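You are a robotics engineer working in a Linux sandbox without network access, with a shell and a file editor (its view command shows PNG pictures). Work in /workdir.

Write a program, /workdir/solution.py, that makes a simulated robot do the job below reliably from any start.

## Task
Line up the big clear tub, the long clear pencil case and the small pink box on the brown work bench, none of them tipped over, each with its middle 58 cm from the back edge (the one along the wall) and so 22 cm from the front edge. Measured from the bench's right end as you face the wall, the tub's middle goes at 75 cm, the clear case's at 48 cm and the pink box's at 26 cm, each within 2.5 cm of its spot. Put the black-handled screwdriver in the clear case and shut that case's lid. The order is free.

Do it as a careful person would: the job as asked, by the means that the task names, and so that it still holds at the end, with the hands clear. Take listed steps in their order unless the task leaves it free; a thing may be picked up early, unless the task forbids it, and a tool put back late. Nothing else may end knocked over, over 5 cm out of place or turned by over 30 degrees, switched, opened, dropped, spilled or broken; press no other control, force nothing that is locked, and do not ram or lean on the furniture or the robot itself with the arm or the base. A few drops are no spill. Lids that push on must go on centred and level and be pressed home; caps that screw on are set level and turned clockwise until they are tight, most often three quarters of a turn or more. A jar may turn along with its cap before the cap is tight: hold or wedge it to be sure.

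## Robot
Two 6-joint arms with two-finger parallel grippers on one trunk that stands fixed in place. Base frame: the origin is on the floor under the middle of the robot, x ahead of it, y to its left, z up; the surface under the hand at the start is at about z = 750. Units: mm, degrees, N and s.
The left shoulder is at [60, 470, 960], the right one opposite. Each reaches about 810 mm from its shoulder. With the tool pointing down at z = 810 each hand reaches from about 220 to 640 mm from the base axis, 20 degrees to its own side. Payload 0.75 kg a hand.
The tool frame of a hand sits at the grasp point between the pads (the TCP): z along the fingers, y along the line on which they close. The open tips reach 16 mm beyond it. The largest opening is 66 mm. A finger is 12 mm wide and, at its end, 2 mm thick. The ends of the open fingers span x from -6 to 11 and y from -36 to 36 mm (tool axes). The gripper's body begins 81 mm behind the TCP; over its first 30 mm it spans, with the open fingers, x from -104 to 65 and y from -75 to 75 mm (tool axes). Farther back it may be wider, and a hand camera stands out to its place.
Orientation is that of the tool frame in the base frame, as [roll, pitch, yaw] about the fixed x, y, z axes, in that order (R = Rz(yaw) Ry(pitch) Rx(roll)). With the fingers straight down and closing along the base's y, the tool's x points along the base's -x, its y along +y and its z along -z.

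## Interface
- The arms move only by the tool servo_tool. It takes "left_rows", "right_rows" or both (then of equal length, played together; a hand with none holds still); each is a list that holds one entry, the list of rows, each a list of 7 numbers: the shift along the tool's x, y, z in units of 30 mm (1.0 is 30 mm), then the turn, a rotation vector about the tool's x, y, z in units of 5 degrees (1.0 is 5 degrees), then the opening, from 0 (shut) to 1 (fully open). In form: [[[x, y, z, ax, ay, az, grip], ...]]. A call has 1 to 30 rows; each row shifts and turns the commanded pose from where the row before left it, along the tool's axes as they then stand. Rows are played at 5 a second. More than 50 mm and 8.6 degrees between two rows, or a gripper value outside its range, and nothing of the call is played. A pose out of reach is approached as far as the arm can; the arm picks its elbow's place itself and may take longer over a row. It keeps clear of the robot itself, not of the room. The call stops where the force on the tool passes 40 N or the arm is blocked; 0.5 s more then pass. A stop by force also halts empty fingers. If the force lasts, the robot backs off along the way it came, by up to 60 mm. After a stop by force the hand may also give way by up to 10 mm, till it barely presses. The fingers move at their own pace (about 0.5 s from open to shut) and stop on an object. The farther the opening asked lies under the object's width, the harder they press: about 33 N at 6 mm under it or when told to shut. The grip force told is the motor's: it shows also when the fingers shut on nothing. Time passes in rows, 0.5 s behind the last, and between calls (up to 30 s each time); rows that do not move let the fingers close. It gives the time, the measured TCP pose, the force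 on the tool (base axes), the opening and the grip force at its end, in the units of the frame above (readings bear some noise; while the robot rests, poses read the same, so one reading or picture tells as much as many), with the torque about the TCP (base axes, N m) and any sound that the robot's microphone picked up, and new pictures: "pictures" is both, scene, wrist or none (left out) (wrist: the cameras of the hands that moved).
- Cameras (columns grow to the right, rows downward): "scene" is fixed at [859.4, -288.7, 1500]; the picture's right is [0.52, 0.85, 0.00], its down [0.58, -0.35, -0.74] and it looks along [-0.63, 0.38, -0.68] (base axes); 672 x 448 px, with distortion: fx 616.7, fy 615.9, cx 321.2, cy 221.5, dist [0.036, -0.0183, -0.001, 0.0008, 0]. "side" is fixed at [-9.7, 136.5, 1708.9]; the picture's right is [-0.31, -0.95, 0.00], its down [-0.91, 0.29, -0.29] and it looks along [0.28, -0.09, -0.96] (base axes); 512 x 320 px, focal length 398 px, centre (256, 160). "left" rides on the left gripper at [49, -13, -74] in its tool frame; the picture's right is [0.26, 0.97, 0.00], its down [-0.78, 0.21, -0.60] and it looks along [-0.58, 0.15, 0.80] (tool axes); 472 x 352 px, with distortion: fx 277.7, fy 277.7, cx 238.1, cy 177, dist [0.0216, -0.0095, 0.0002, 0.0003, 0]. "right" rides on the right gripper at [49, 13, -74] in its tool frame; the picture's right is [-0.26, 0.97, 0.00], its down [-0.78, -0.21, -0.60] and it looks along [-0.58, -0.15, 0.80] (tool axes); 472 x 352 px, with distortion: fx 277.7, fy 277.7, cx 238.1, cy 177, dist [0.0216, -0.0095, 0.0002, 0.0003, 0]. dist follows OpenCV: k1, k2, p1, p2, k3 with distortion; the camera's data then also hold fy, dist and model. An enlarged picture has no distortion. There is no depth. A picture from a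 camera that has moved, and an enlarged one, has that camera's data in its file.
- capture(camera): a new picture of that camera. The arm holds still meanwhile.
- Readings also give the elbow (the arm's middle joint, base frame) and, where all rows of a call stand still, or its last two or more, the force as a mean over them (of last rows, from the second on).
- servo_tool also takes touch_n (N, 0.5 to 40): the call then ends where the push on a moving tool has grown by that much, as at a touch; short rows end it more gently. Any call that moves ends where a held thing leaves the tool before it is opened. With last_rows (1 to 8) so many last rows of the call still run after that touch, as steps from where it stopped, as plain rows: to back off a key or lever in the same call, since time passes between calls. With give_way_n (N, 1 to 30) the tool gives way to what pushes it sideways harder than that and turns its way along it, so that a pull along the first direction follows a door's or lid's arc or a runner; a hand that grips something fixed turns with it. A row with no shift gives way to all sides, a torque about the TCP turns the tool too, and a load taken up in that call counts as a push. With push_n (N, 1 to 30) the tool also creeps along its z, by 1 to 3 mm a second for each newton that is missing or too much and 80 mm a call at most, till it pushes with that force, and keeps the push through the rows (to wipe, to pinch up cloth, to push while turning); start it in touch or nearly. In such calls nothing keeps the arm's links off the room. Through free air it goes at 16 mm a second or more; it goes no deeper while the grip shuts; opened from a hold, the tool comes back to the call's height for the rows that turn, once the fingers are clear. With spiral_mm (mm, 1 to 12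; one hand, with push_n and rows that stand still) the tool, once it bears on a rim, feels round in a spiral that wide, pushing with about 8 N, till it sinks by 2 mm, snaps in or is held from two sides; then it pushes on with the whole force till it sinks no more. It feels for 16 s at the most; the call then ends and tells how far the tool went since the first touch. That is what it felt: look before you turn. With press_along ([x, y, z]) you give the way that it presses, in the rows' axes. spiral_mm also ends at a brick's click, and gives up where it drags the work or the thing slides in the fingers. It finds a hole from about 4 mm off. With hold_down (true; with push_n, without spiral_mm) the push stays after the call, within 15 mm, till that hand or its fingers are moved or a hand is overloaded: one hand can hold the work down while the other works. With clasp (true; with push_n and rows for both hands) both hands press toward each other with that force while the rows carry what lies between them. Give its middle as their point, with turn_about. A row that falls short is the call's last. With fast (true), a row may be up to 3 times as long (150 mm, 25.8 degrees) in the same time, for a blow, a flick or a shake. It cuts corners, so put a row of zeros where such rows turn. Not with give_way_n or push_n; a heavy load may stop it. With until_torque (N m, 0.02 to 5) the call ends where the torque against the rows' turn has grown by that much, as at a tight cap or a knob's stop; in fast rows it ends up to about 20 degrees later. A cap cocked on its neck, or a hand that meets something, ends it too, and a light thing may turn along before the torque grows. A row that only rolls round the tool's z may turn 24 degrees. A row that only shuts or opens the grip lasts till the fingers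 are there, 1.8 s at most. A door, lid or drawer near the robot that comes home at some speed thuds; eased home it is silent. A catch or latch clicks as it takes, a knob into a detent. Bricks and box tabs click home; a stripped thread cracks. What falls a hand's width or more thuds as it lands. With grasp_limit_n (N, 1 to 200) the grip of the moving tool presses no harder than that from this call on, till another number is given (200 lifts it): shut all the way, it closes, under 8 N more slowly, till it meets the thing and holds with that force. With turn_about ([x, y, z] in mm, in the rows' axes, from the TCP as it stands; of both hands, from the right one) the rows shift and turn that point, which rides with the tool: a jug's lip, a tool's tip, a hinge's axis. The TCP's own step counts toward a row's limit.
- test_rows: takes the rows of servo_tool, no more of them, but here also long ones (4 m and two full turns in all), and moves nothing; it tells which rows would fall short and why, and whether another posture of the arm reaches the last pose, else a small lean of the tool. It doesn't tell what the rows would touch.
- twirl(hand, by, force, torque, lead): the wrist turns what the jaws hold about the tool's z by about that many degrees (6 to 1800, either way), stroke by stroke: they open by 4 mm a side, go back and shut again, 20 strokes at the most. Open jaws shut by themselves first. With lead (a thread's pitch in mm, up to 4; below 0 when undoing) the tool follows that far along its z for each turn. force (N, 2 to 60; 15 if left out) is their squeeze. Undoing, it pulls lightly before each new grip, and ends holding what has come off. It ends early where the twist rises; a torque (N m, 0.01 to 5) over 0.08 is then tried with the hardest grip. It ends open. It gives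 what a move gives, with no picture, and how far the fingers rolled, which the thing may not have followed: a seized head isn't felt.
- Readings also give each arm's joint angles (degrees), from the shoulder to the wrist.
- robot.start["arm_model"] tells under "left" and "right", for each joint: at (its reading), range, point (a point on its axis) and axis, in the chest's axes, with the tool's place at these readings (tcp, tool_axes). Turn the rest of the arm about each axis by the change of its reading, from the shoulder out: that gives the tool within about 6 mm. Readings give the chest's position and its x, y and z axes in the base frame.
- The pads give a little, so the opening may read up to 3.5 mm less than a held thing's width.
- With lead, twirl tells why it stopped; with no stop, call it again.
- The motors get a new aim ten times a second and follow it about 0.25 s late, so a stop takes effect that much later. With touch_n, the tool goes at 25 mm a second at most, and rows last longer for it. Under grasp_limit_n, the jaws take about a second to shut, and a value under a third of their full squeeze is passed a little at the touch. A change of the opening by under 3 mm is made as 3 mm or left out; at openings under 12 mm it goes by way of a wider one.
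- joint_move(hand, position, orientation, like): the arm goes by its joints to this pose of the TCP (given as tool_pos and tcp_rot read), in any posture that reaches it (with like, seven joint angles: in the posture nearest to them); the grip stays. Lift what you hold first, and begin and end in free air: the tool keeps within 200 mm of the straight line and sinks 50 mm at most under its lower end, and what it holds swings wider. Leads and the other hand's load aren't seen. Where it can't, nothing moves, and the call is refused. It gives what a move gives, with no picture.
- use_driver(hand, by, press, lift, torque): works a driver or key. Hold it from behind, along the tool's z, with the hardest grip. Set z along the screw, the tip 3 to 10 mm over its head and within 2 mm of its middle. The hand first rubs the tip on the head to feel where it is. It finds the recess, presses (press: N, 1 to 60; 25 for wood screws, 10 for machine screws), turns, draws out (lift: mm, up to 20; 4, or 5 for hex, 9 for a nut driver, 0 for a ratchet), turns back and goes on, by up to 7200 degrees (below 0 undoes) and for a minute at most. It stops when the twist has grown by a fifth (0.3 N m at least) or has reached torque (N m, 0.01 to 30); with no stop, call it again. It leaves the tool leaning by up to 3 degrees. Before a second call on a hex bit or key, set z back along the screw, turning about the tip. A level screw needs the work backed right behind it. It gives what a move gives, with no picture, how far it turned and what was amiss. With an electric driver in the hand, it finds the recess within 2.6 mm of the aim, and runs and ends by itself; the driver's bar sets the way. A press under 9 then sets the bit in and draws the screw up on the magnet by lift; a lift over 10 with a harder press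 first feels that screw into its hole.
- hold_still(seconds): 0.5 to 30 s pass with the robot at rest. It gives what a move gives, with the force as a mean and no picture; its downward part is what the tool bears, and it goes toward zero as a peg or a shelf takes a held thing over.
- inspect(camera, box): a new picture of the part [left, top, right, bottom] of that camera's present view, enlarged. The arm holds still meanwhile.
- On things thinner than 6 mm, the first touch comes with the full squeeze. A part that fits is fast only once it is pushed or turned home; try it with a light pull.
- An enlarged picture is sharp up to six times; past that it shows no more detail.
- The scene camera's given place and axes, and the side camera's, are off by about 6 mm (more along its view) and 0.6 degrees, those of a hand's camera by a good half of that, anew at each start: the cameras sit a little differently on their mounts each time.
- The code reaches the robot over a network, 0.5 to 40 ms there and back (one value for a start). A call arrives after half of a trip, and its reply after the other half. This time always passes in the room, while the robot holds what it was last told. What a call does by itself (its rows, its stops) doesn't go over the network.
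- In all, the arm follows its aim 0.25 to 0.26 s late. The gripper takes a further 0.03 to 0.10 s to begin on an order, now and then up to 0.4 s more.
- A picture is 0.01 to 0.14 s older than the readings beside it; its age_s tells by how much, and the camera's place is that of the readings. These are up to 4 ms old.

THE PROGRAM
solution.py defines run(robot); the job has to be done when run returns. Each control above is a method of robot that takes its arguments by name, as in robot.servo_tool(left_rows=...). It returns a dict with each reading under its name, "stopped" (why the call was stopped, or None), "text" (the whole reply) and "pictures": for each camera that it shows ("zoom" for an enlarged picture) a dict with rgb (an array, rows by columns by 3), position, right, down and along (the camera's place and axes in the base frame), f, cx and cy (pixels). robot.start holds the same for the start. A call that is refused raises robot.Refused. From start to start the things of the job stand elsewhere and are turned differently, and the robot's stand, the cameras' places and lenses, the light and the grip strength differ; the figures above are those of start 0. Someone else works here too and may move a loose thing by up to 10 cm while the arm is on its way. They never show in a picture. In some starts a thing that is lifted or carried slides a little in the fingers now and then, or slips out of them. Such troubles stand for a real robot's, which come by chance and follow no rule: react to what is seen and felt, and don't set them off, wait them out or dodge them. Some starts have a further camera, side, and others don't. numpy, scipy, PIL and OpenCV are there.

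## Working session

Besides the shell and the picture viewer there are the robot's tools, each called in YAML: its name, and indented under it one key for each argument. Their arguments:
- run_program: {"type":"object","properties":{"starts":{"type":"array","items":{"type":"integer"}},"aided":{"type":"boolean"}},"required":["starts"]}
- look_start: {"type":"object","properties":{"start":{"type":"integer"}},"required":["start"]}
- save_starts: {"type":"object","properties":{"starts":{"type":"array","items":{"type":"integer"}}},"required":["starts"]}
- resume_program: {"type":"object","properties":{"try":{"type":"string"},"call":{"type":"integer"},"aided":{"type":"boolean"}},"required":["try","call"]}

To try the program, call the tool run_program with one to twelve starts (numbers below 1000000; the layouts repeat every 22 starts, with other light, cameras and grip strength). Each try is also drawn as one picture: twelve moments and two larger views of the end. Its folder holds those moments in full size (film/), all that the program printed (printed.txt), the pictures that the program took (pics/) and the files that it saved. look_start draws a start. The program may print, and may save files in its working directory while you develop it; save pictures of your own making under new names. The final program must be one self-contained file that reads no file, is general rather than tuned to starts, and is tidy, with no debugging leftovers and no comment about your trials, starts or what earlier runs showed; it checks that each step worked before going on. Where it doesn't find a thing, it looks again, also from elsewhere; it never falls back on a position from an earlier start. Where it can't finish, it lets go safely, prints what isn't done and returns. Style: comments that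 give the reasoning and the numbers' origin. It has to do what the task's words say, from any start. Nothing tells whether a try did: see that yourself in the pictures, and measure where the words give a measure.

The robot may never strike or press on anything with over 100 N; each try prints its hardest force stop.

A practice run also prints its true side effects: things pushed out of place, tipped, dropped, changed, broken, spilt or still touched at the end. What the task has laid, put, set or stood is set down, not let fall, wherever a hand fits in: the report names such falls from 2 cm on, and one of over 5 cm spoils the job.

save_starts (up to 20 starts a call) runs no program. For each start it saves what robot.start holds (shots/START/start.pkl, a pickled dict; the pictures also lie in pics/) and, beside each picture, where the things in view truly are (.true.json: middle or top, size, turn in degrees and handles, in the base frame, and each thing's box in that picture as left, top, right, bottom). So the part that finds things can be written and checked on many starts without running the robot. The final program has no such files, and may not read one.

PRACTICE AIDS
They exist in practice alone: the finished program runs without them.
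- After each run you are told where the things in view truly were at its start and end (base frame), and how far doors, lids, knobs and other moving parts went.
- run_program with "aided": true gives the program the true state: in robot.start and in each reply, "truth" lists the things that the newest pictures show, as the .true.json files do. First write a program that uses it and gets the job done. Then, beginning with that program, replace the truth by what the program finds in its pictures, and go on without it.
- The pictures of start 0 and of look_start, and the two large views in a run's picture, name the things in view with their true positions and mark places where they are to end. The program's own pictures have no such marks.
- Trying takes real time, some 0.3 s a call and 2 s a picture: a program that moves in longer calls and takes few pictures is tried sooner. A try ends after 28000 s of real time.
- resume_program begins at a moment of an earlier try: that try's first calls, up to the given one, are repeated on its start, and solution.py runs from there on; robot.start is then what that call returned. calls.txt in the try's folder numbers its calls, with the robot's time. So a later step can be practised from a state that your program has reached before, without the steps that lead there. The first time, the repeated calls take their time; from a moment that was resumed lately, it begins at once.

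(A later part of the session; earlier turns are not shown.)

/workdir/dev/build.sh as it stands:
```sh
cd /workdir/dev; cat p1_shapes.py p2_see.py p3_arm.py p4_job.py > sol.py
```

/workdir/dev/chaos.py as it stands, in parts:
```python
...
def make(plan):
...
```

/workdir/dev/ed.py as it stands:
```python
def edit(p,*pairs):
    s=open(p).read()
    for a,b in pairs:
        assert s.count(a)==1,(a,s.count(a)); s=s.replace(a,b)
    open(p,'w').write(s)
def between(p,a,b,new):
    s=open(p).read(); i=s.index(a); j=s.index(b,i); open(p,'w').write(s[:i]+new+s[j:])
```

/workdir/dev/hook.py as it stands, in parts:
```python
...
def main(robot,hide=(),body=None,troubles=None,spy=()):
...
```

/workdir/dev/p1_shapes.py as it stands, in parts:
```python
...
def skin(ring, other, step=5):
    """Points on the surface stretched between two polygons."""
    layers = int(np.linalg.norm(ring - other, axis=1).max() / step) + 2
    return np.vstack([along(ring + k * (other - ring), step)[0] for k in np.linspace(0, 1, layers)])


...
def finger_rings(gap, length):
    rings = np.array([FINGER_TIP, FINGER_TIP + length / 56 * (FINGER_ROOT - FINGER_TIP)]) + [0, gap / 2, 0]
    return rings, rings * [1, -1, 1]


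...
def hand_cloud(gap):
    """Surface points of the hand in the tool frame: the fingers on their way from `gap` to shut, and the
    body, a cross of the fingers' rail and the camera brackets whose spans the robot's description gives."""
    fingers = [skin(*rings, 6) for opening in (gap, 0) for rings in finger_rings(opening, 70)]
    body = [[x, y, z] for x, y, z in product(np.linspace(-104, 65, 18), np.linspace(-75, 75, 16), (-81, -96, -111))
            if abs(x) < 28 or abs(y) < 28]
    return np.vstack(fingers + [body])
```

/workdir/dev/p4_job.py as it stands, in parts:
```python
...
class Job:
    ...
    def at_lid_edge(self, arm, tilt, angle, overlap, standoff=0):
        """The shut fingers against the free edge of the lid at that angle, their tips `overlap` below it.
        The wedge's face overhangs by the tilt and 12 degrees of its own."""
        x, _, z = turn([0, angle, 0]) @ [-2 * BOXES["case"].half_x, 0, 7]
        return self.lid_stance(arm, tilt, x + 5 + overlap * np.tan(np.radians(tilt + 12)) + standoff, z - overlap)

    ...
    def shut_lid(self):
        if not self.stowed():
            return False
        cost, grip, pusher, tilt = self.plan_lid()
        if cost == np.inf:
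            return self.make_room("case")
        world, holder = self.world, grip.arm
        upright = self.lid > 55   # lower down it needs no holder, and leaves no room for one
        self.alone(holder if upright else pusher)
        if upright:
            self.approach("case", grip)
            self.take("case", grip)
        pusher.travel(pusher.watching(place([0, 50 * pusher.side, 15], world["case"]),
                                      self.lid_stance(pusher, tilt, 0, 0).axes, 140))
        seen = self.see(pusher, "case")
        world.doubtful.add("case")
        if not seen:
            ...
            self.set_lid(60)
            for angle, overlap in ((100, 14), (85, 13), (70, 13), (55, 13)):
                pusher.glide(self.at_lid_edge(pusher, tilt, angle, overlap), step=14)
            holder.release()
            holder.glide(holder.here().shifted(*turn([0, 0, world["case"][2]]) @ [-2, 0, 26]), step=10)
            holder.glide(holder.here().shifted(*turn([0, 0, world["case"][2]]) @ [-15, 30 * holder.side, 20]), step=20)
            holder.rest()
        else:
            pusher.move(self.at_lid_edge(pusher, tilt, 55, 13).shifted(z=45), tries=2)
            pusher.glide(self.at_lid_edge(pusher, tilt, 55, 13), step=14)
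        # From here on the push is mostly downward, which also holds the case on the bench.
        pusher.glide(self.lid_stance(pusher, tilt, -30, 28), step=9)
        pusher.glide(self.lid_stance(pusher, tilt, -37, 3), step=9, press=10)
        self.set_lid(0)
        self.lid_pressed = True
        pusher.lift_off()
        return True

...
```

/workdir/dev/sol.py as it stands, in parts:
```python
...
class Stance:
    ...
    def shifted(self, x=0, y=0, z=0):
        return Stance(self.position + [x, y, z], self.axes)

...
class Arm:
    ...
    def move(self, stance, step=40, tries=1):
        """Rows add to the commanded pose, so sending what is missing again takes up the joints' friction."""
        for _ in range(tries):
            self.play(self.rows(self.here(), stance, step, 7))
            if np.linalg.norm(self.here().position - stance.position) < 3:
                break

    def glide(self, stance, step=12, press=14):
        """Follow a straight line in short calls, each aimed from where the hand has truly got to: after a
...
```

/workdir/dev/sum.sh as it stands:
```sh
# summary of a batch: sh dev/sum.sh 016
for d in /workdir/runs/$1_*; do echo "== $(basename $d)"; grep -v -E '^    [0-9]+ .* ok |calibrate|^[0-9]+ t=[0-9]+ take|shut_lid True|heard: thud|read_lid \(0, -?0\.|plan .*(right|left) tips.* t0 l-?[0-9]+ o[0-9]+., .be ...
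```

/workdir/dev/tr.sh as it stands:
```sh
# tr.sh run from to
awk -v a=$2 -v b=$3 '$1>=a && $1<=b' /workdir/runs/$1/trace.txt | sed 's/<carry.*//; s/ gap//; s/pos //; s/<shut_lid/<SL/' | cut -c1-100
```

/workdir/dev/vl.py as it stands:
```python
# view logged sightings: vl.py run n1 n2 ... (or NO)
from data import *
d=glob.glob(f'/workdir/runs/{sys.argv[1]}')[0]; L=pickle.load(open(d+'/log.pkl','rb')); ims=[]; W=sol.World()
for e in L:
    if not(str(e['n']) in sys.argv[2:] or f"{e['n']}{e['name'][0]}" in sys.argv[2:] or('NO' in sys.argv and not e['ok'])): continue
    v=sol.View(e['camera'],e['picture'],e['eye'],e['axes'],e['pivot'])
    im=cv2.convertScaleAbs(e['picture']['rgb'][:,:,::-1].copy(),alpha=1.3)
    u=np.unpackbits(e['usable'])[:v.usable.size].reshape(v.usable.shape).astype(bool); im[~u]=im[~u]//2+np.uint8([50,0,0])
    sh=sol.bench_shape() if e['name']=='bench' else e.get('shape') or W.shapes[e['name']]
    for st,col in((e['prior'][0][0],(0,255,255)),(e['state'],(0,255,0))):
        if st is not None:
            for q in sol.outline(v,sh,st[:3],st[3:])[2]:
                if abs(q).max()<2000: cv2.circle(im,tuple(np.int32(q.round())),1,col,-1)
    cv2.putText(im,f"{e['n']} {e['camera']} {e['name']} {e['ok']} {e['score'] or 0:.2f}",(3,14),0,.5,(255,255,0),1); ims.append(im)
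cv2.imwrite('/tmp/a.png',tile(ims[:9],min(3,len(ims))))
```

```bash
cd /workdir; sh dev/tr.sh 030_start1013 182 232; cd dev; python vl.py 030_start1013 175 181 213 242 247 276
```

```text
182 l 1r 13 350 -48 800 rot 164 16 83 F 1 -1 5 31.6  take<pick_and_place
183 l 2r 12 350 -49 790 rot 164 17 82 F 2 -5 5 31.6  glide<skim<take
184 l 2r 11 351 -49 780 rot 164 17 83 F 2 -5 5 31.6  glide<skim<take
185 l 1r 3 351 -48 775 rot 164 16 82 F 2 -5 5 31.6  skim<take<pick_and_place
186 l 1r 4 349 -48 770 rot 164 16 83 F -2 3 4 31.6  skim<take<pick_and_place
187 l 1r 4 349 -48 770 rot 164 16 82 F -8 16 10 31.6  skim<take<pick_and_place
188 l 1r 3 350 -50 770 rot 163 17 82 F -7 13 16 31.9  skim<take<pick_and_place
189 l 1r 3 350 -50 770 rot 163 17 82 F -6 15 10 31.6  skim<take<pick_and_place
190 l 1r 3 350 -51 770 rot 163 17 82 F -6 15 6 31.6  skim<take<pick_and_place
191 l 1r 3 350 -51 770 rot 163 17 82 F -7 15 5 31.6  skim<take<pick_and_place
192 l 1r 3 350 -50 770 rot 163 17 82 F -5 11 1 31.3  skim<take<pick_and_place
193 l 1r 3 350 -50 770 rot 163 17 82 F -3 8 1 31.3  skim<take<pick_and_place
194 l 1r 2 349 -50 770 rot 164 17 82 F 0 2 -2 31.0  skim<take<pick_and_place
195 l 1r 3 349 -50 770 rot 164 17 83 F -1 1 -2 31.0  skim<take<pick_and_place
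196 l 1r 3 348 -49 770 rot 164 16 83 F 3 -6 -3 31.3  skim<take<pick_and_place
197 l 1r 3 348 -48 770 rot 164 16 83 F 1 -2 -5 31.3  skim<take<pick_and_place
198 l 1r 3 347 -48 770 rot 164 16 83 F 2 -7 -5 31.3  skim<take<pick_and_place
199 l 1r 2 347 -47 770 rot 164 16 83 F 3 -3 -7 31.6  skim<take<pick_and_place
200 l 1r 3 346 -46 770 rot 165 15 83 F 5 -9 -8 31.6  skim<take<pick_and_place
201 l 1r 3 347 -46 772 rot 165 15 83 F 6 -9 -8 31.6  skim<take<pick_and_place
202 l 1r 0 346 -47 776 rot 164 16 83 F 6 -12 -6 18.3  grip<take<pick_and_place
203 l 2r 10 346 -49 783 rot 164 16 83 F 11 -21 -8 18.3  glide<bring<pick_and_place
204 l 2r 10 347 -49 792 rot 164 17 82 F 10 -21 -7 18.3  glide<bring<pick_and_place
205 l 2r 10 347 -47 799 rot 164 16 82 F -2 4 -9 18.3  glide<bring<pick_and_place
206 l 2r 8 349 -49 804 rot 164 16 82 F -3 4 -10 18.3  glide<bring<pick_and_place
207 l 1r 2 351 -50 808 rot 164 17 83 F 4 -7 -8 18.3  glide<bring<pick_and_place
208 l 3r 25 334 -36 810 rot 163 17 82 F 10 -20 -7 18.3  sweep<bring<pick_and_place
209 l 1r 6 331 -36 810 rot 163 17 82 F 8 -14 -7 18.3  sweep<bring<pick_and_place
210 l 3r 32 362 -39 822 rot 166 18 83 F -11 18 0 18.3  sweep<bring<pick_and_place
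211 l 4r 37 396 -35 808 rot 170 17 84 F -14 20 1 18.3  sweep<bring<pick_and_place
212 l 1r 2 396 -36 807 rot 170 17 84 F -8 10 3 18.3  sweep<bring<pick_and_place
214 l 3r 33 363 -32 785 rot 168 16 84 F 13 -21 -8 18.3  sweep<bring<pick_and_place
215 l 4r 40 331 -35 806 rot 164 17 83 F 11 -20 -6 18.3  sweep<bring<pick_and_place
216 l 1r 1 329 -35 806 rot 163 17 83 F 7 -15 -7 18.3  sweep<bring<pick_and_place
217 l 3r 25 348 -54 825 rot 163 18 82 F -10 20 1 18.3  sweep<bring<pick_and_place
218 l 2r 19 350 -50 808 rot 164 17 83 F -5 9 4 18.3  sweep<bring<pick_and_place
219 l 2r 10 351 -51 800 rot 163 17 83 F -1 0 4 18.3  glide<let_go
220 l 2r 10 351 -50 791 rot 164 17 83 F -1 2 3 18.3  glide<let_go
221 l 2r 10 351 -50 782 rot 164 17 83 F 2 -6 5 18.3  glide<let_go
222 l 1r 7 351 -50 776 rot 164 17 83 F 2 -6 6 18.3  glide<let_go
223 l 1r 0 349 -47 772 rot 164 16 83 F -9 15 4 29.3  grip<release<let_go
224 l 2r 12 348 -44 770 rot 165 15 83 F 4 -5 -3 29.3  glide<rise<let_go
225 l 2r 13 348 -44 772 rot 165 16 83 F 4 -8 -9 29.3  glide<rise<let_go
226 l 2r 12 349 -47 785 rot 164 16 83 F 4 -8 -9 29.3  glide<rise<let_go
227 l 2r 12 348 -47 795 rot 164 16 83 F 1 -1 -9 29.3  glide<rise<let_go
228 l 1r 8 348 -47 802 rot 164 16 83 F -2 4 -8 29.3  glide<rise<let_go
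229 l 3r 111 345 -50 913 rot 164 16 83 F 0 4 -8 29.3  rise<let_go
230 l 18r 489 326 470 1036 rot 180 2 176 F -2 0 -10 66.1  travel<rest<alone
231 r 10r 441 371 -49 928 rot -179 -2 -157 F -12 -18 -3 66.1  travel<look_at<confirm
```

View /tmp/a.png

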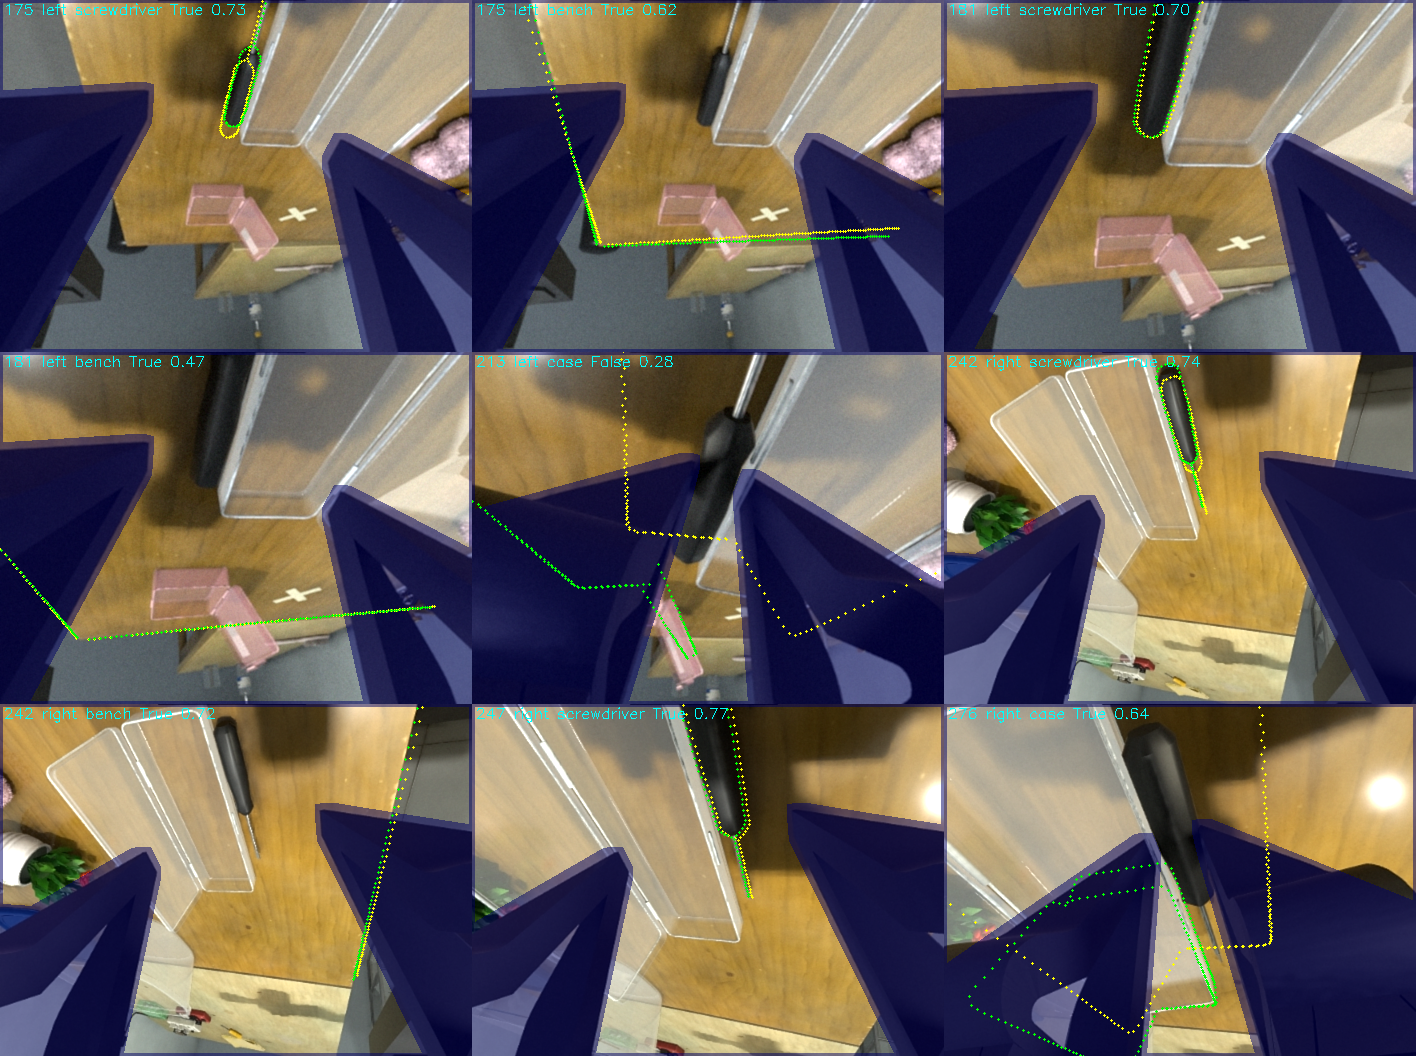

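```bash
cd /workdir; sh dev/tr.sh 030_start1013 316 330; sh dev/tr.sh 030_start1013 383 396; cd dev; python vl.py 030_start1013 314 331 345 369 381
```

```text
316 l 2r 12 381 78 795 rot 178 13 176 F 3 -3 5 36.0  glide<take<pick_and_place
317 l 2r 12 381 79 783 rot 178 13 177 F 3 -6 5 36.0  glide<take<pick_and_place
318 l 2r 10 381 81 774 rot 177 13 176 F 4 -4 5 36.0  glide<take<pick_and_place
319 l 1r 0 382 82 773 rot 177 13 176 F 3 -4 7 2.0  grip<take<pick_and_place
320 l 2r 10 380 83 773 rot 177 13 176 F -3 7 1 2.0  glide<bring<pick_and_place
321 l 2r 10 379 84 774 rot 176 12 177 F -3 7 -4 2.0  glide<bring<pick_and_place
322 l 2r 11 378 82 776 rot 176 12 176 F -2 3 -9 2.0  glide<bring<pick_and_place
323 l 2r 8 381 78 784 rot 177 13 176 F 2 -3 -7 2.0  glide<bring<pick_and_place
324 l 3r 33 388 104 790 rot 178 13 176 F 11 -16 -7 2.0  sweep<bring<pick_and_place
325 l 4r 40 389 143 787 rot 177 13 175 F -2 5 0 0.0 STOP sweep<bring<pick_and_place
326 l 2r 12 386 148 786 rot 176 12 175 F -3 2 -8 0.0  glide<rise<let_go
327 l 2r 13 387 143 797 rot 177 13 175 F -2 2 -8 0.0  glide<rise<let_go
328 l 1r 8 388 141 805 rot 178 13 176 F -2 2 -9 0.0  glide<rise<let_go
329 l 3r 110 387 137 914 rot 177 13 175 F -1 2 -9 0.0  rise<let_go
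330 l 6r 83 349 64 949 rot 178 2 152 F -12 18 -4 65.8  travel<look_at<confirm
383 l 2r 12 389 134 794 rot 179 0 176 F 3 -3 4 36.0  glide<take<pick_and_place
384 l 2r 13 388 138 782 rot 178 0 177 F 2 -4 5 36.0  glide<take<pick_and_place
385 l 2r 11 386 140 770 rot 177 0 177 F -1 3 5 36.0  glide<take<pick_and_place
386 l 1r 0 386 140 770 rot 177 0 177 F -5 6 5 2.0  grip<take<pick_and_place
387 l 2r 10 384 141 770 rot 177 -1 177 F -4 4 0 2.0  glide<bring<pick_and_place
388 l 2r 10 384 140 770 rot 177 -1 177 F -3 2 -6 2.0  glide<bring<pick_and_place
389 l 2r 10 386 138 776 rot 177 0 177 F -3 3 -9 2.0  glide<bring<pick_and_place
390 l 1r 5 388 136 781 rot 178 0 177 F 5 -5 -8 2.0  glide<bring<pick_and_place
391 l 3r 31 389 163 787 rot 178 0 176 F -2 3 0 0.0 STOP sweep<bring<pick_and_place
392 l 2r 12 386 167 787 rot 177 -1 176 F -4 5 -7 0.0  glide<rise<let_go
393 l 2r 13 389 164 797 rot 178 0 176 F -1 1 -8 0.0  glide<rise<let_go
394 l 1r 7 389 162 806 rot 178 1 176 F 2 -1 -8 0.0  glide<rise<let_go
395 l 3r 108 390 159 912 rot 178 1 177 F -2 2 -7 0.0  rise<let_go
396 l 8r 341 320 469 1033 rot 180 1 176 F 10 0 1 65.8  travel<rest<let_go
```

View /tmp/a.png

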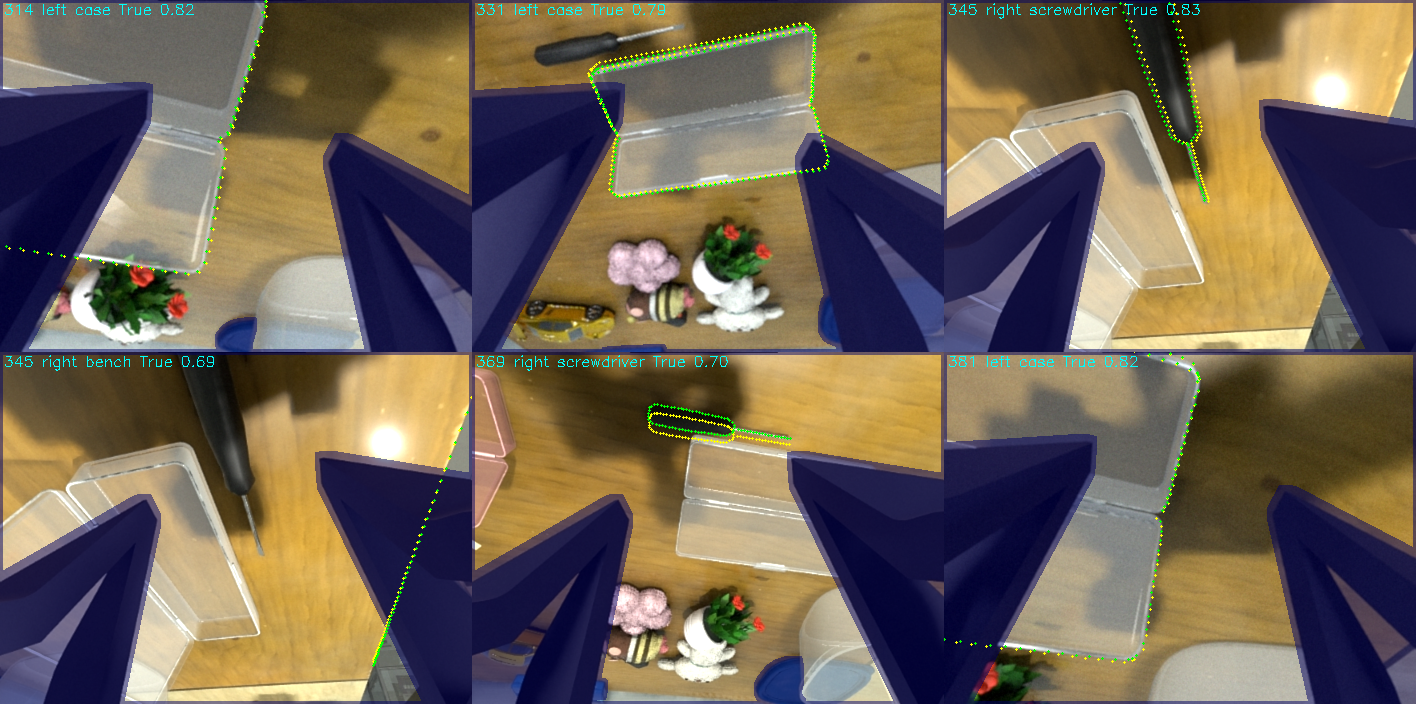

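```bash
cd /workdir/dev; python - <<'E'
from ed import *
edit('p1_shapes.py',('''    fingers = [skin(*rings, 6) for opening in (gap, 0) for rings in finger_rings(opening, 70)]
''','''    fingers = [skin(*rings, 6) for opening in np.unique(np.linspace(0, gap, 4)) for rings in finger_rings(opening, 70)]
'''))
edit('p4_job.py',('''        upright = self.lid > 55   # lower down it needs no holder, and leaves no room for one
''','''        upright = self.lid > 60   # lower down it needs no holder, and leaves no room for one
'''),
('''            pusher.move(self.at_lid_edge(pusher, tilt, 55, 13).shifted(z=45), tries=2)
            pusher.glide(self.at_lid_edge(pusher, tilt, 55, 13), step=14)
''','''            behind = self.at_lid_edge(pusher, tilt, 65, 13, 4)
            pusher.move(behind.shifted(z=45), tries=2)
            pusher.glide(behind, step=14)
            pusher.glide(self.at_lid_edge(pusher, tilt, 50, 13), step=9)
'''))
E
sh build.sh; python sym.py 0 132 | cut -c1-200
cat >> chaos.py <<'E'
def lidsd2(rng):
    return [('shut_lid',None,int(rng.integers(12,16)),'stop'),('bring','screwdriver',int(rng.integers(11,17)),'slip')]
E
cat > ../solution.py <<'E'
import sys; sys.path.insert(0,'/workdir/dev')
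import hook, chaos
def run(robot): hook.main(robot,troubles=9,body=chaos.make(chaos.lidsd2))
E
```

```text
69 L3 ['the screwdriver is not in the case', 'the case is not shut'] c:r0>spot PUSH s[211,83,-84] t:l0>220,810 p:r0>spot t:l0>spot t:l0>220,810 t:l0>spot 8s
bad 1 of 132
```

run_program:
  starts: [1013,1011,1015,1017,1018]
  aided: true

```text
start 1013: the program ran to its end; ended at 563 s after 470 calls; force stops 0; side effects: none; picture: runs/031_start1013/film.png
truly, at the start (base frame, mm): clear pencil case middle [360.0, -101.0, 760.0], turned -90.0 degrees; work bench top [630.0, 160.0, 750.0], turned -90.0 degrees; screwdriver middle [270.0, 285.0, 758.0], turned 56.0 degrees; clear pencil case top [360.0, -101.0, 752.0], turned -90.0 degrees; clear pencil case lid middle [412.0, -101.0, 799.0], turned to 115.0 degrees (shut 0.0, open 115.0); storage tub middle [614.0, 267.0, 802.0], turned 96.0 degrees; pink box middle [369.0, -279.0, 761.0], turned -90.0 degrees; pink box lid middle [427.0, -279.0, 805.0], turned to 115.0 degrees (shut 0.0, open 115.0); plush flower middle [642.0, -99.0, 768.0]; artificial plant middle [633.0, 34.0, 781.0], turned -129.0 degrees; striped plush pig middle [734.0, -101.0, 776.0]; drive stick middle [762.0, -154.0, 787.0], turned to -0.0 degrees (shut 0.0, open 25.0); radio car middle [790.0, -297.0, 777.0], turned 72.0 degrees; rear wheels middle [773.0, -346.0, 765.0], turned to 0.0 degrees (shut 0.0, open 360.0)
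truly, at the end (base frame, mm): clear pencil case middle [450.0, -21.0, 760.0], turned -91.0 degrees; work bench top [630.0, 160.0, 750.0], turned -90.0 degrees; screwdriver middle [454.0, -23.0, 760.0], turned 90.0 degrees; clear pencil case top [450.0, -21.0, 752.0], turned -91.0 degrees; clear pencil case lid middle [448.0, -21.0, 776.0], turned to -0.0 degrees (shut 0.0, open 115.0); storage tub middle [443.0, 247.0, 802.0], turned 92.0 degrees; pink box middle [447.0, -240.0, 761.0], turned -90.0 degrees; pink box lid middle [505.0, -240.0, 805.0], turned to 115.0 degrees (shut 0.0, open 115.0)
truly, parts that move: clear pencil case lid turns from 0 (shut) to 115 (open) degrees: 115 at the start, -0 to 115 on the way, -0 at the end; pink box lid turns from 0 (shut) to 115 (open) degrees: 115 at the start, 114.8 to 115 on the way, 115 at the end; drive stick turns from 0 (shut) to 25 (open) degrees: -0 at the start, -0 to -0 on the way, -0 at the end; rear wheels turns from 0 (shut) to 360 (open) degrees: 0 at the start, 0 to 0 on the way, 0 at the end; front wheels turns from 0 (shut) to 360 (open) degrees: 0 at the start, 0 to 0 on the way, 0 at the end

start 1011: the program ran to its end; ended at 345 s after 267 calls; force stops 0; side effects: none; picture: runs/031_start1011/film.png
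truly, at the start (base frame, mm): clear pencil case middle [324.0, -114.0, 760.0], turned -90.0 degrees; work bench top [630.0, 110.0, 750.0], turned -90.0 degrees; screwdriver middle [330.0, 210.0, 758.0], turned 4.0 degrees; clear pencil case top [325.0, -114.0, 752.0], turned -90.0 degrees; clear pencil case lid middle [377.0, -114.0, 799.0], turned to 115.0 degrees (shut 0.0, open 115.0); storage tub middle [570.0, 210.0, 802.0], turned -90.0 degrees; pink box middle [329.0, -371.0, 761.0], turned -90.0 degrees; pink box lid middle [388.0, -371.0, 805.0], turned to 115.0 degrees (shut 0.0, open 115.0); plush flower middle [642.0, -149.0, 768.0]
truly, at the end (base frame, mm): clear pencil case middle [456.0, -67.0, 760.0], turned -92.0 degrees; work bench top [630.0, 110.0, 750.0], turned -90.0 degrees; screwdriver middle [459.0, -71.0, 760.0], turned -75.0 degrees; clear pencil case top [456.0, -67.0, 752.0], turned -92.0 degrees; clear pencil case lid middle [453.0, -67.0, 776.0], turned to -0.0 degrees (shut 0.0, open 115.0); storage tub middle [444.0, 198.0, 802.0], turned -88.0 degrees; pink box middle [450.0, -289.0, 761.0], turned -90.0 degrees; pink box lid middle [508.0, -289.0, 805.0], turned to 114.9 degrees (shut 0.0, open 115.0)
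truly, parts that move: clear pencil case lid turns from 0 (shut) to 115 (open) degrees: 115 at the start, -0 to 115 on the way, -0 at the end; pink box lid turns from 0 (shut) to 115 (open) degrees: 115 at the start, 114.9 to 115 on the way, 114.9 at the end; drive stick turns from 0 (shut) to 25 (open) degrees: -0 at the start, -0 to -0 on the way, -0 at the end; rear wheels turns from 0 (shut) to 360 (open) degrees: 0 at the start, 0 to 0 on the way, 0 at the end; front wheels turns from 0 (shut) to 360 (open) degrees: 0 at the start, 0 to 0 on the way, 0 at the end; light button slides from 0 (shut) to 3 (open) mm: -0 at the start, -0 to -0 on the way, -0 at the end

start 1015: the program ran to its end; ended at 397 s after 306 calls; force stops 0; side effects: none; picture: runs/031_start1015/film.png
truly, at the start (base frame, mm): clear pencil case middle [307.0, 47.0, 760.0], turned -90.0 degrees; work bench top [580.0, 160.0, 750.0], turned -90.0 degrees; screwdriver middle [239.0, 71.0, 758.0], turned -91.0 degrees; clear pencil case top [307.0, 47.0, 752.0], turned -90.0 degrees; clear pencil case lid middle [359.0, 47.0, 799.0], turned to 115.0 degrees (shut 0.0, open 115.0); storage tub middle [510.0, 291.0, 802.0], turned 4.0 degrees; pink box middle [289.0, -258.0, 761.0], turned -90.0 degrees; pink box lid middle [347.0, -258.0, 805.0], turned to 115.0 degrees (shut 0.0, open 115.0); plush flower middle [592.0, -99.0, 768.0]; artificial plant middle [583.0, 34.0, 781.0], turned -129.0 degrees; striped plush pig middle [684.0, -101.0, 776.0]; drive stick middle [712.0, -154.0, 787.0], turned to -0.0 degrees (shut 0.0, open 25.0); remote control middle [741.0, -121.0, 761.0], turned -136.0 degrees; radio car middle [740.0, -297.0, 777.0], turned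 72.0 degrees; front wheels middle [756.0, -247.0, 765.0], turned to 0.0 degrees (shut 0.0, open 360.0); rear wheels middle [723.0, -346.0, 765.0], turned to 0.0 degrees (shut 0.0, open 360.0)
truly, at the end (base frame, mm): clear pencil case middle [399.0, -16.0, 760.0], turned -95.0 degrees; work bench top [580.0, 160.0, 750.0], turned -90.0 degrees; screwdriver middle [412.0, -25.0, 760.0], turned -99.0 degrees; clear pencil case top [400.0, -16.0, 752.0], turned -95.0 degrees; clear pencil case lid middle [397.0, -15.0, 776.0], turned to -0.0 degrees (shut 0.0, open 115.0); storage tub middle [395.0, 249.0, 802.0], turned 1.0 degrees; pink box middle [400.0, -238.0, 761.0], turned -90.0 degrees; pink box lid middle [459.0, -238.0, 805.0], turned to 115.0 degrees (shut 0.0, open 115.0)
truly, parts that move: clear pencil case lid turns from 0 (shut) to 115 (open) degrees: 115 at the start, -0 to 115 on the way, -0 at the end; pink box lid turns from 0 (shut) to 115 (open) degrees: 115 at the start, 115 to 115 on the way, 115 at the end; drive stick turns from 0 (shut) to 25 (open) degrees: -0 at the start, -0 to -0 on the way, -0 at the end; front wheels turns from 0 (shut) to 360 (open) degrees: 0 at the start, 0 to 0 on the way, 0 at the end; rear wheels turns from 0 (shut) to 360 (open) degrees: 0 at the start, 0 to 0 on the way, 0 at the end; light button slides from 0 (shut) to 3 (open) mm: -0 at the start, -0 to -0 on the way, -0 at the end

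start 1017: the program ran to its end; ended at 479 s after 391 calls; force stops 0; side effects: none; picture: runs/031_start1017/film.png
truly, at the start (base frame, mm): clear pencil case middle [308.0, 14.0, 760.0], turned -90.0 degrees; work bench top [580.0, 110.0, 750.0], turned -90.0 degrees; screwdriver middle [323.0, 207.0, 758.0], turned -118.0 degrees; clear pencil case top [308.0, 14.0, 752.0], turned -90.0 degrees; clear pencil case lid middle [360.0, 14.0, 799.0], turned to 115.0 degrees (shut 0.0, open 115.0); storage tub middle [520.0, 210.0, 802.0], turned -90.0 degrees; pink box middle [339.0, -287.0, 761.0], turned -90.0 degrees; pink box lid middle [398.0, -287.0, 805.0], turned to 115.0 degrees (shut 0.0, open 115.0); plush flower middle [592.0, -149.0, 768.0]; artificial plant middle [583.0, -16.0, 781.0], turned -129.0 degrees; striped plush pig middle [684.0, -151.0, 776.0]; drive stick middle [712.0, -204.0, 787.0], turned to -0.0 degrees (shut 0.0, open 25.0); remote control middle [740.0, -171.0, 761.0], turned -136.0 degrees; radio car middle [739.0, -347.0, 777.0], turned 72.0 degrees; front wheels middle [756.0, -297.0, 765.0], turned to 0.0 degrees (shut 0.0, open 360.0)
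truly, at the end (base frame, mm): clear pencil case middle [399.0, -71.0, 760.0], turned -93.0 degrees; work bench top [580.0, 110.0, 750.0], turned -90.0 degrees; screwdriver middle [402.0, -66.0, 760.0], turned 86.0 degrees; clear pencil case top [400.0, -71.0, 752.0], turned -93.0 degrees; clear pencil case lid middle [397.0, -71.0, 776.0], turned to -0.0 degrees (shut 0.0, open 115.0); storage tub middle [398.0, 200.0, 802.0], turned -90.0 degrees; pink box middle [398.0, -290.0, 761.0], turned -90.0 degrees; pink box lid middle [457.0, -290.0, 805.0], turned to 115.0 degrees (shut 0.0, open 115.0)
truly, parts that move: clear pencil case lid turns from 0 (shut) to 115 (open) degrees: 115 at the start, -0 to 115 on the way, -0 at the end; pink box lid turns from 0 (shut) to 115 (open) degrees: 115 at the start, 115 to 115 on the way, 115 at the end; drive stick turns from 0 (shut) to 25 (open) degrees: -0 at the start, -0 to -0 on the way, -0 at the end; front wheels turns from 0 (shut) to 360 (open) degrees: 0 at the start, 0 to 0 on the way, 0 at the end; rear wheels turns from 0 (shut) to 360 (open) degrees: 0 at the start, 0 to 0 on the way, 0 at the end; light button slides from 0 (shut) to 3 (open) mm: -0 at the start, -0 to -0 on the way, -0 at the end

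start 1018: the program ran to its end; ended at 450 s after 377 calls; force stops 0; side effects: none; picture: runs/031_start1018/film.png
truly, at the start (base frame, mm): clear pencil case middle [330.0, -129.0, 760.0], turned -90.0 degrees; work bench top [630.0, 110.0, 750.0], turned -90.0 degrees; screwdriver middle [283.0, 244.0, 758.0], turned 177.0 degrees; clear pencil case top [331.0, -129.0, 752.0], turned -90.0 degrees; clear pencil case lid middle [383.0, -129.0, 799.0], turned to 115.0 degrees (shut 0.0, open 115.0); storage tub middle [570.0, 210.0, 802.0], turned -90.0 degrees; pink box middle [344.0, -409.0, 761.0], turned -90.0 degrees; pink box lid middle [403.0, -409.0, 805.0], turned to 115.0 degrees (shut 0.0, open 115.0); artificial plant middle [633.0, -16.0, 781.0], turned -129.0 degrees; plush flower middle [642.0, -149.0, 768.0]; striped plush pig middle [734.0, -151.0, 776.0]; drive stick middle [762.0, -204.0, 787.0], turned to -0.0 degrees (shut 0.0, open 25.0)
truly, at the end (base frame, mm): clear pencil case middle [449.0, -68.0, 760.0], turned -91.0 degrees; work bench top [630.0, 110.0, 750.0], turned -90.0 degrees; screwdriver middle [450.0, -65.0, 760.0], turned -92.0 degrees; clear pencil case top [449.0, -68.0, 752.0], turned -91.0 degrees; clear pencil case lid middle [446.0, -68.0, 776.0], turned to -0.0 degrees (shut 0.0, open 115.0); storage tub middle [443.0, 197.0, 802.0], turned -89.0 degrees; pink box middle [448.0, -286.0, 761.0], turned -90.0 degrees; pink box lid middle [506.0, -286.0, 805.0], turned to 115.0 degrees (shut 0.0, open 115.0)
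truly, parts that move: clear pencil case lid turns from 0 (shut) to 115 (open) degrees: 115 at the start, -0 to 115 on the way, -0 at the end; pink box lid turns from 0 (shut) to 115 (open) degrees: 115 at the start, 115 to 115 on the way, 115 at the end; drive stick turns from 0 (shut) to 25 (open) degrees: -0 at the start, -0 to -0 on the way, -0 at the end; rear wheels turns from 0 (shut) to 360 (open) degrees: 0 at the start, 0 to 0 on the way, 0 at the end; front wheels turns from 0 (shut) to 360 (open) degrees: 0 at the start, 0 to 0 on the way, 0 at the end
```

```bash
cd /workdir; for s in 1013 1011 1015 1017 1018; do echo == $s; grep -E 'Trouble|plan|drag_case|shut_lid|Done|Not done' runs/031_start$s/out.txt | grep -v -E "plan \('(pink box|tub)" | sed "s/[(),']//g; s/ t=[0-9]*//" | cut -c1-100; grep read_lid runs/031_start$s/out.txt | sed 's/.*read_lid //' | uniq | tr -d '\n'; echo; done
```

```text
== 1013
inject [shut_lid None 12 stop bring screwdriver 16 slip]
44 plan case left tips[-2 96 7] h0 t12 l0 o36 bench [224 480 0] 2s
86 plan screwdriver left tips[-20 0 2] h180 t20 l0 o44 case [1 0 90] 1s
Trouble: the screwdriver is not where it was
97 plan screwdriver left tips[-20 0 3] h180 t27 l0 o44 case [1 0 90] 3s
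Trouble: injected bring screwdriver 16 slip z=807
143 plan screwdriver None 0s
143 plan screwdriver None 0s
146 plan case left tips[-2 96 7] h0 t12 l0 o36 bench [200 700 0] 4s
189 plan screwdriver left tips[-20 0 2] h180 t20 l0 o44 case [1 0 90] 1s
253 plan case left tips[-2 96 7] h0 t12 l0 o36 bench [224 480 0] 1s
Trouble: injected shut_lid None 12 stop z=831
357 shut_lid True 
Done.
(60, 57.9) (0, -0.0) 
== 1011
inject [shut_lid None 13 stop bring screwdriver 15 slip]
45 plan case right tips[0 -96 6] h0 t0 l0 o36 bench [224 480 0] 4s
84 plan screwdriver left tips[-20 0 3] h0 t27 l0 o44 case [1 0 -90] 1s
Trouble: injected bring screwdriver 15 slip z=814
Trouble: injected shut_lid None 13 stop z=831
191 shut_lid True 
Done.
(50, 49.3) (0, -0.0) 
== 1015
inject [shut_lid None 12 stop bring screwdriver 13 slip]
44 plan case left tips[0 96 6] h0 t0 l0 o36 bench [224 480 0] 2s
83 plan screwdriver left tips[-20 0 1] h0 t10 l0 o44 case [1 0 -90] 2s
Trouble: injected bring screwdriver 13 slip z=804
Trouble: injected shut_lid None 12 stop z=835
230 shut_lid True 
Done.
(70, 65.0) (70, 64.9) (0, -0.0) 
== 1017
inject [shut_lid None 14 stop bring screwdriver 16 slip]
43 plan case right tips[-2 -96 7] h0 t12 l0 o36 bench [224 480 0] 4s
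Trouble: the case is not in the fingers
70 plan case left tips[-2 96 7] h0 t12 l0 o36 bench [224 480 0] 1s
111 plan screwdriver left tips[-20 0 3] h180 t27 l0 o44 case [1 0 90] 1s
Trouble: injected bring screwdriver 16 slip z=811
162 plan screwdriver right tips[-20 0 0] h180 t0 l0 o44 case [1 0 90] 4s
Trouble: injected shut_lid None 14 stop z=831
285 shut_lid True 
Done.
(60, 55.9) (0, -0.0) 
== 1018
inject [shut_lid None 14 stop bring screwdriver 15 slip]
45 plan case right tips[0 -96 6] h0 t0 l0 o36 bench [224 480 0] 4s
83 plan case right tips[0 -96 6] h0 t0 l0 o36 bench [224 480 0] 1s
120 plan screwdriver left tips[-20 0 2] h0 t20 l0 o44 case [1 10 -90] 1s
Trouble: injected bring screwdriver 15 slip z=810
168 plan screwdriver right tips[-20 0 0] h180 t0 l0 o32 case [1 0 -90] 2s
Trouble: injected shut_lid None 14 stop z=830
298 shut_lid True 
Done.
(60, 56.0) (0, -0.0) 
```

```bash
cd /workdir/dev; cat > lint.py <<'E'
import ast,re,sys
src=open('sol.py').read(); t=ast.parse(src)
for i,l in enumerate(src.split('\n'),1):
    if len(l)>120: print('long',i,len(l),l.strip()[:60])
    if l!=l.rstrip(): print('trailing',i)
names=set()
for n in ast.walk(t):
    if isinstance(n,(ast.FunctionDef,ast.ClassDef)): names.add(n.name)
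    elif isinstance(n,ast.Name) and isinstance(n.ctx,ast.Store): names.add(n.id)
    elif isinstance(n,ast.Attribute) and isinstance(n.ctx,ast.Store): names.add(n.attr)
    elif isinstance(n,ast.alias): names.add(n.asname or n.name)
loads={n.id for n in ast.walk(t) if isinstance(n,ast.Name) and isinstance(n.ctx,ast.Load)}|{n.attr for n in ast.walk(t) if isinstance(n,ast.Attribute) and isinstance(n.ctx,ast.Load)}
print('never read:',sorted(n for n in names-loads if not n.startswith('_')))
for f in ast.walk(t):
    if isinstance(f,ast.FunctionDef):
        st={n.id for n in ast.walk(f) if isinstance(n,ast.Name) and isinstance(n.ctx,ast.Store)}|{a.arg for a in f.args.args}
        ld={n.id for n in ast.walk(f) if isinstance(n,ast.Name) and isinstance(n.ctx,ast.Load)}
        if st-ld-{'_','self'}: print(f.name,st-ld-{'_','self'})
print(len(src.split('\n')),'lines')
E
python lint.py; grep -n -i -E 'trial|start[ _]?[0-9]|debug|todo|earlier|practice|truth|open\(' sol.py
```

```text
long 1268 121 if room[other] < 1 and self.set_aside[other] < 2 and self.ca
never read: []
1458 lines
```

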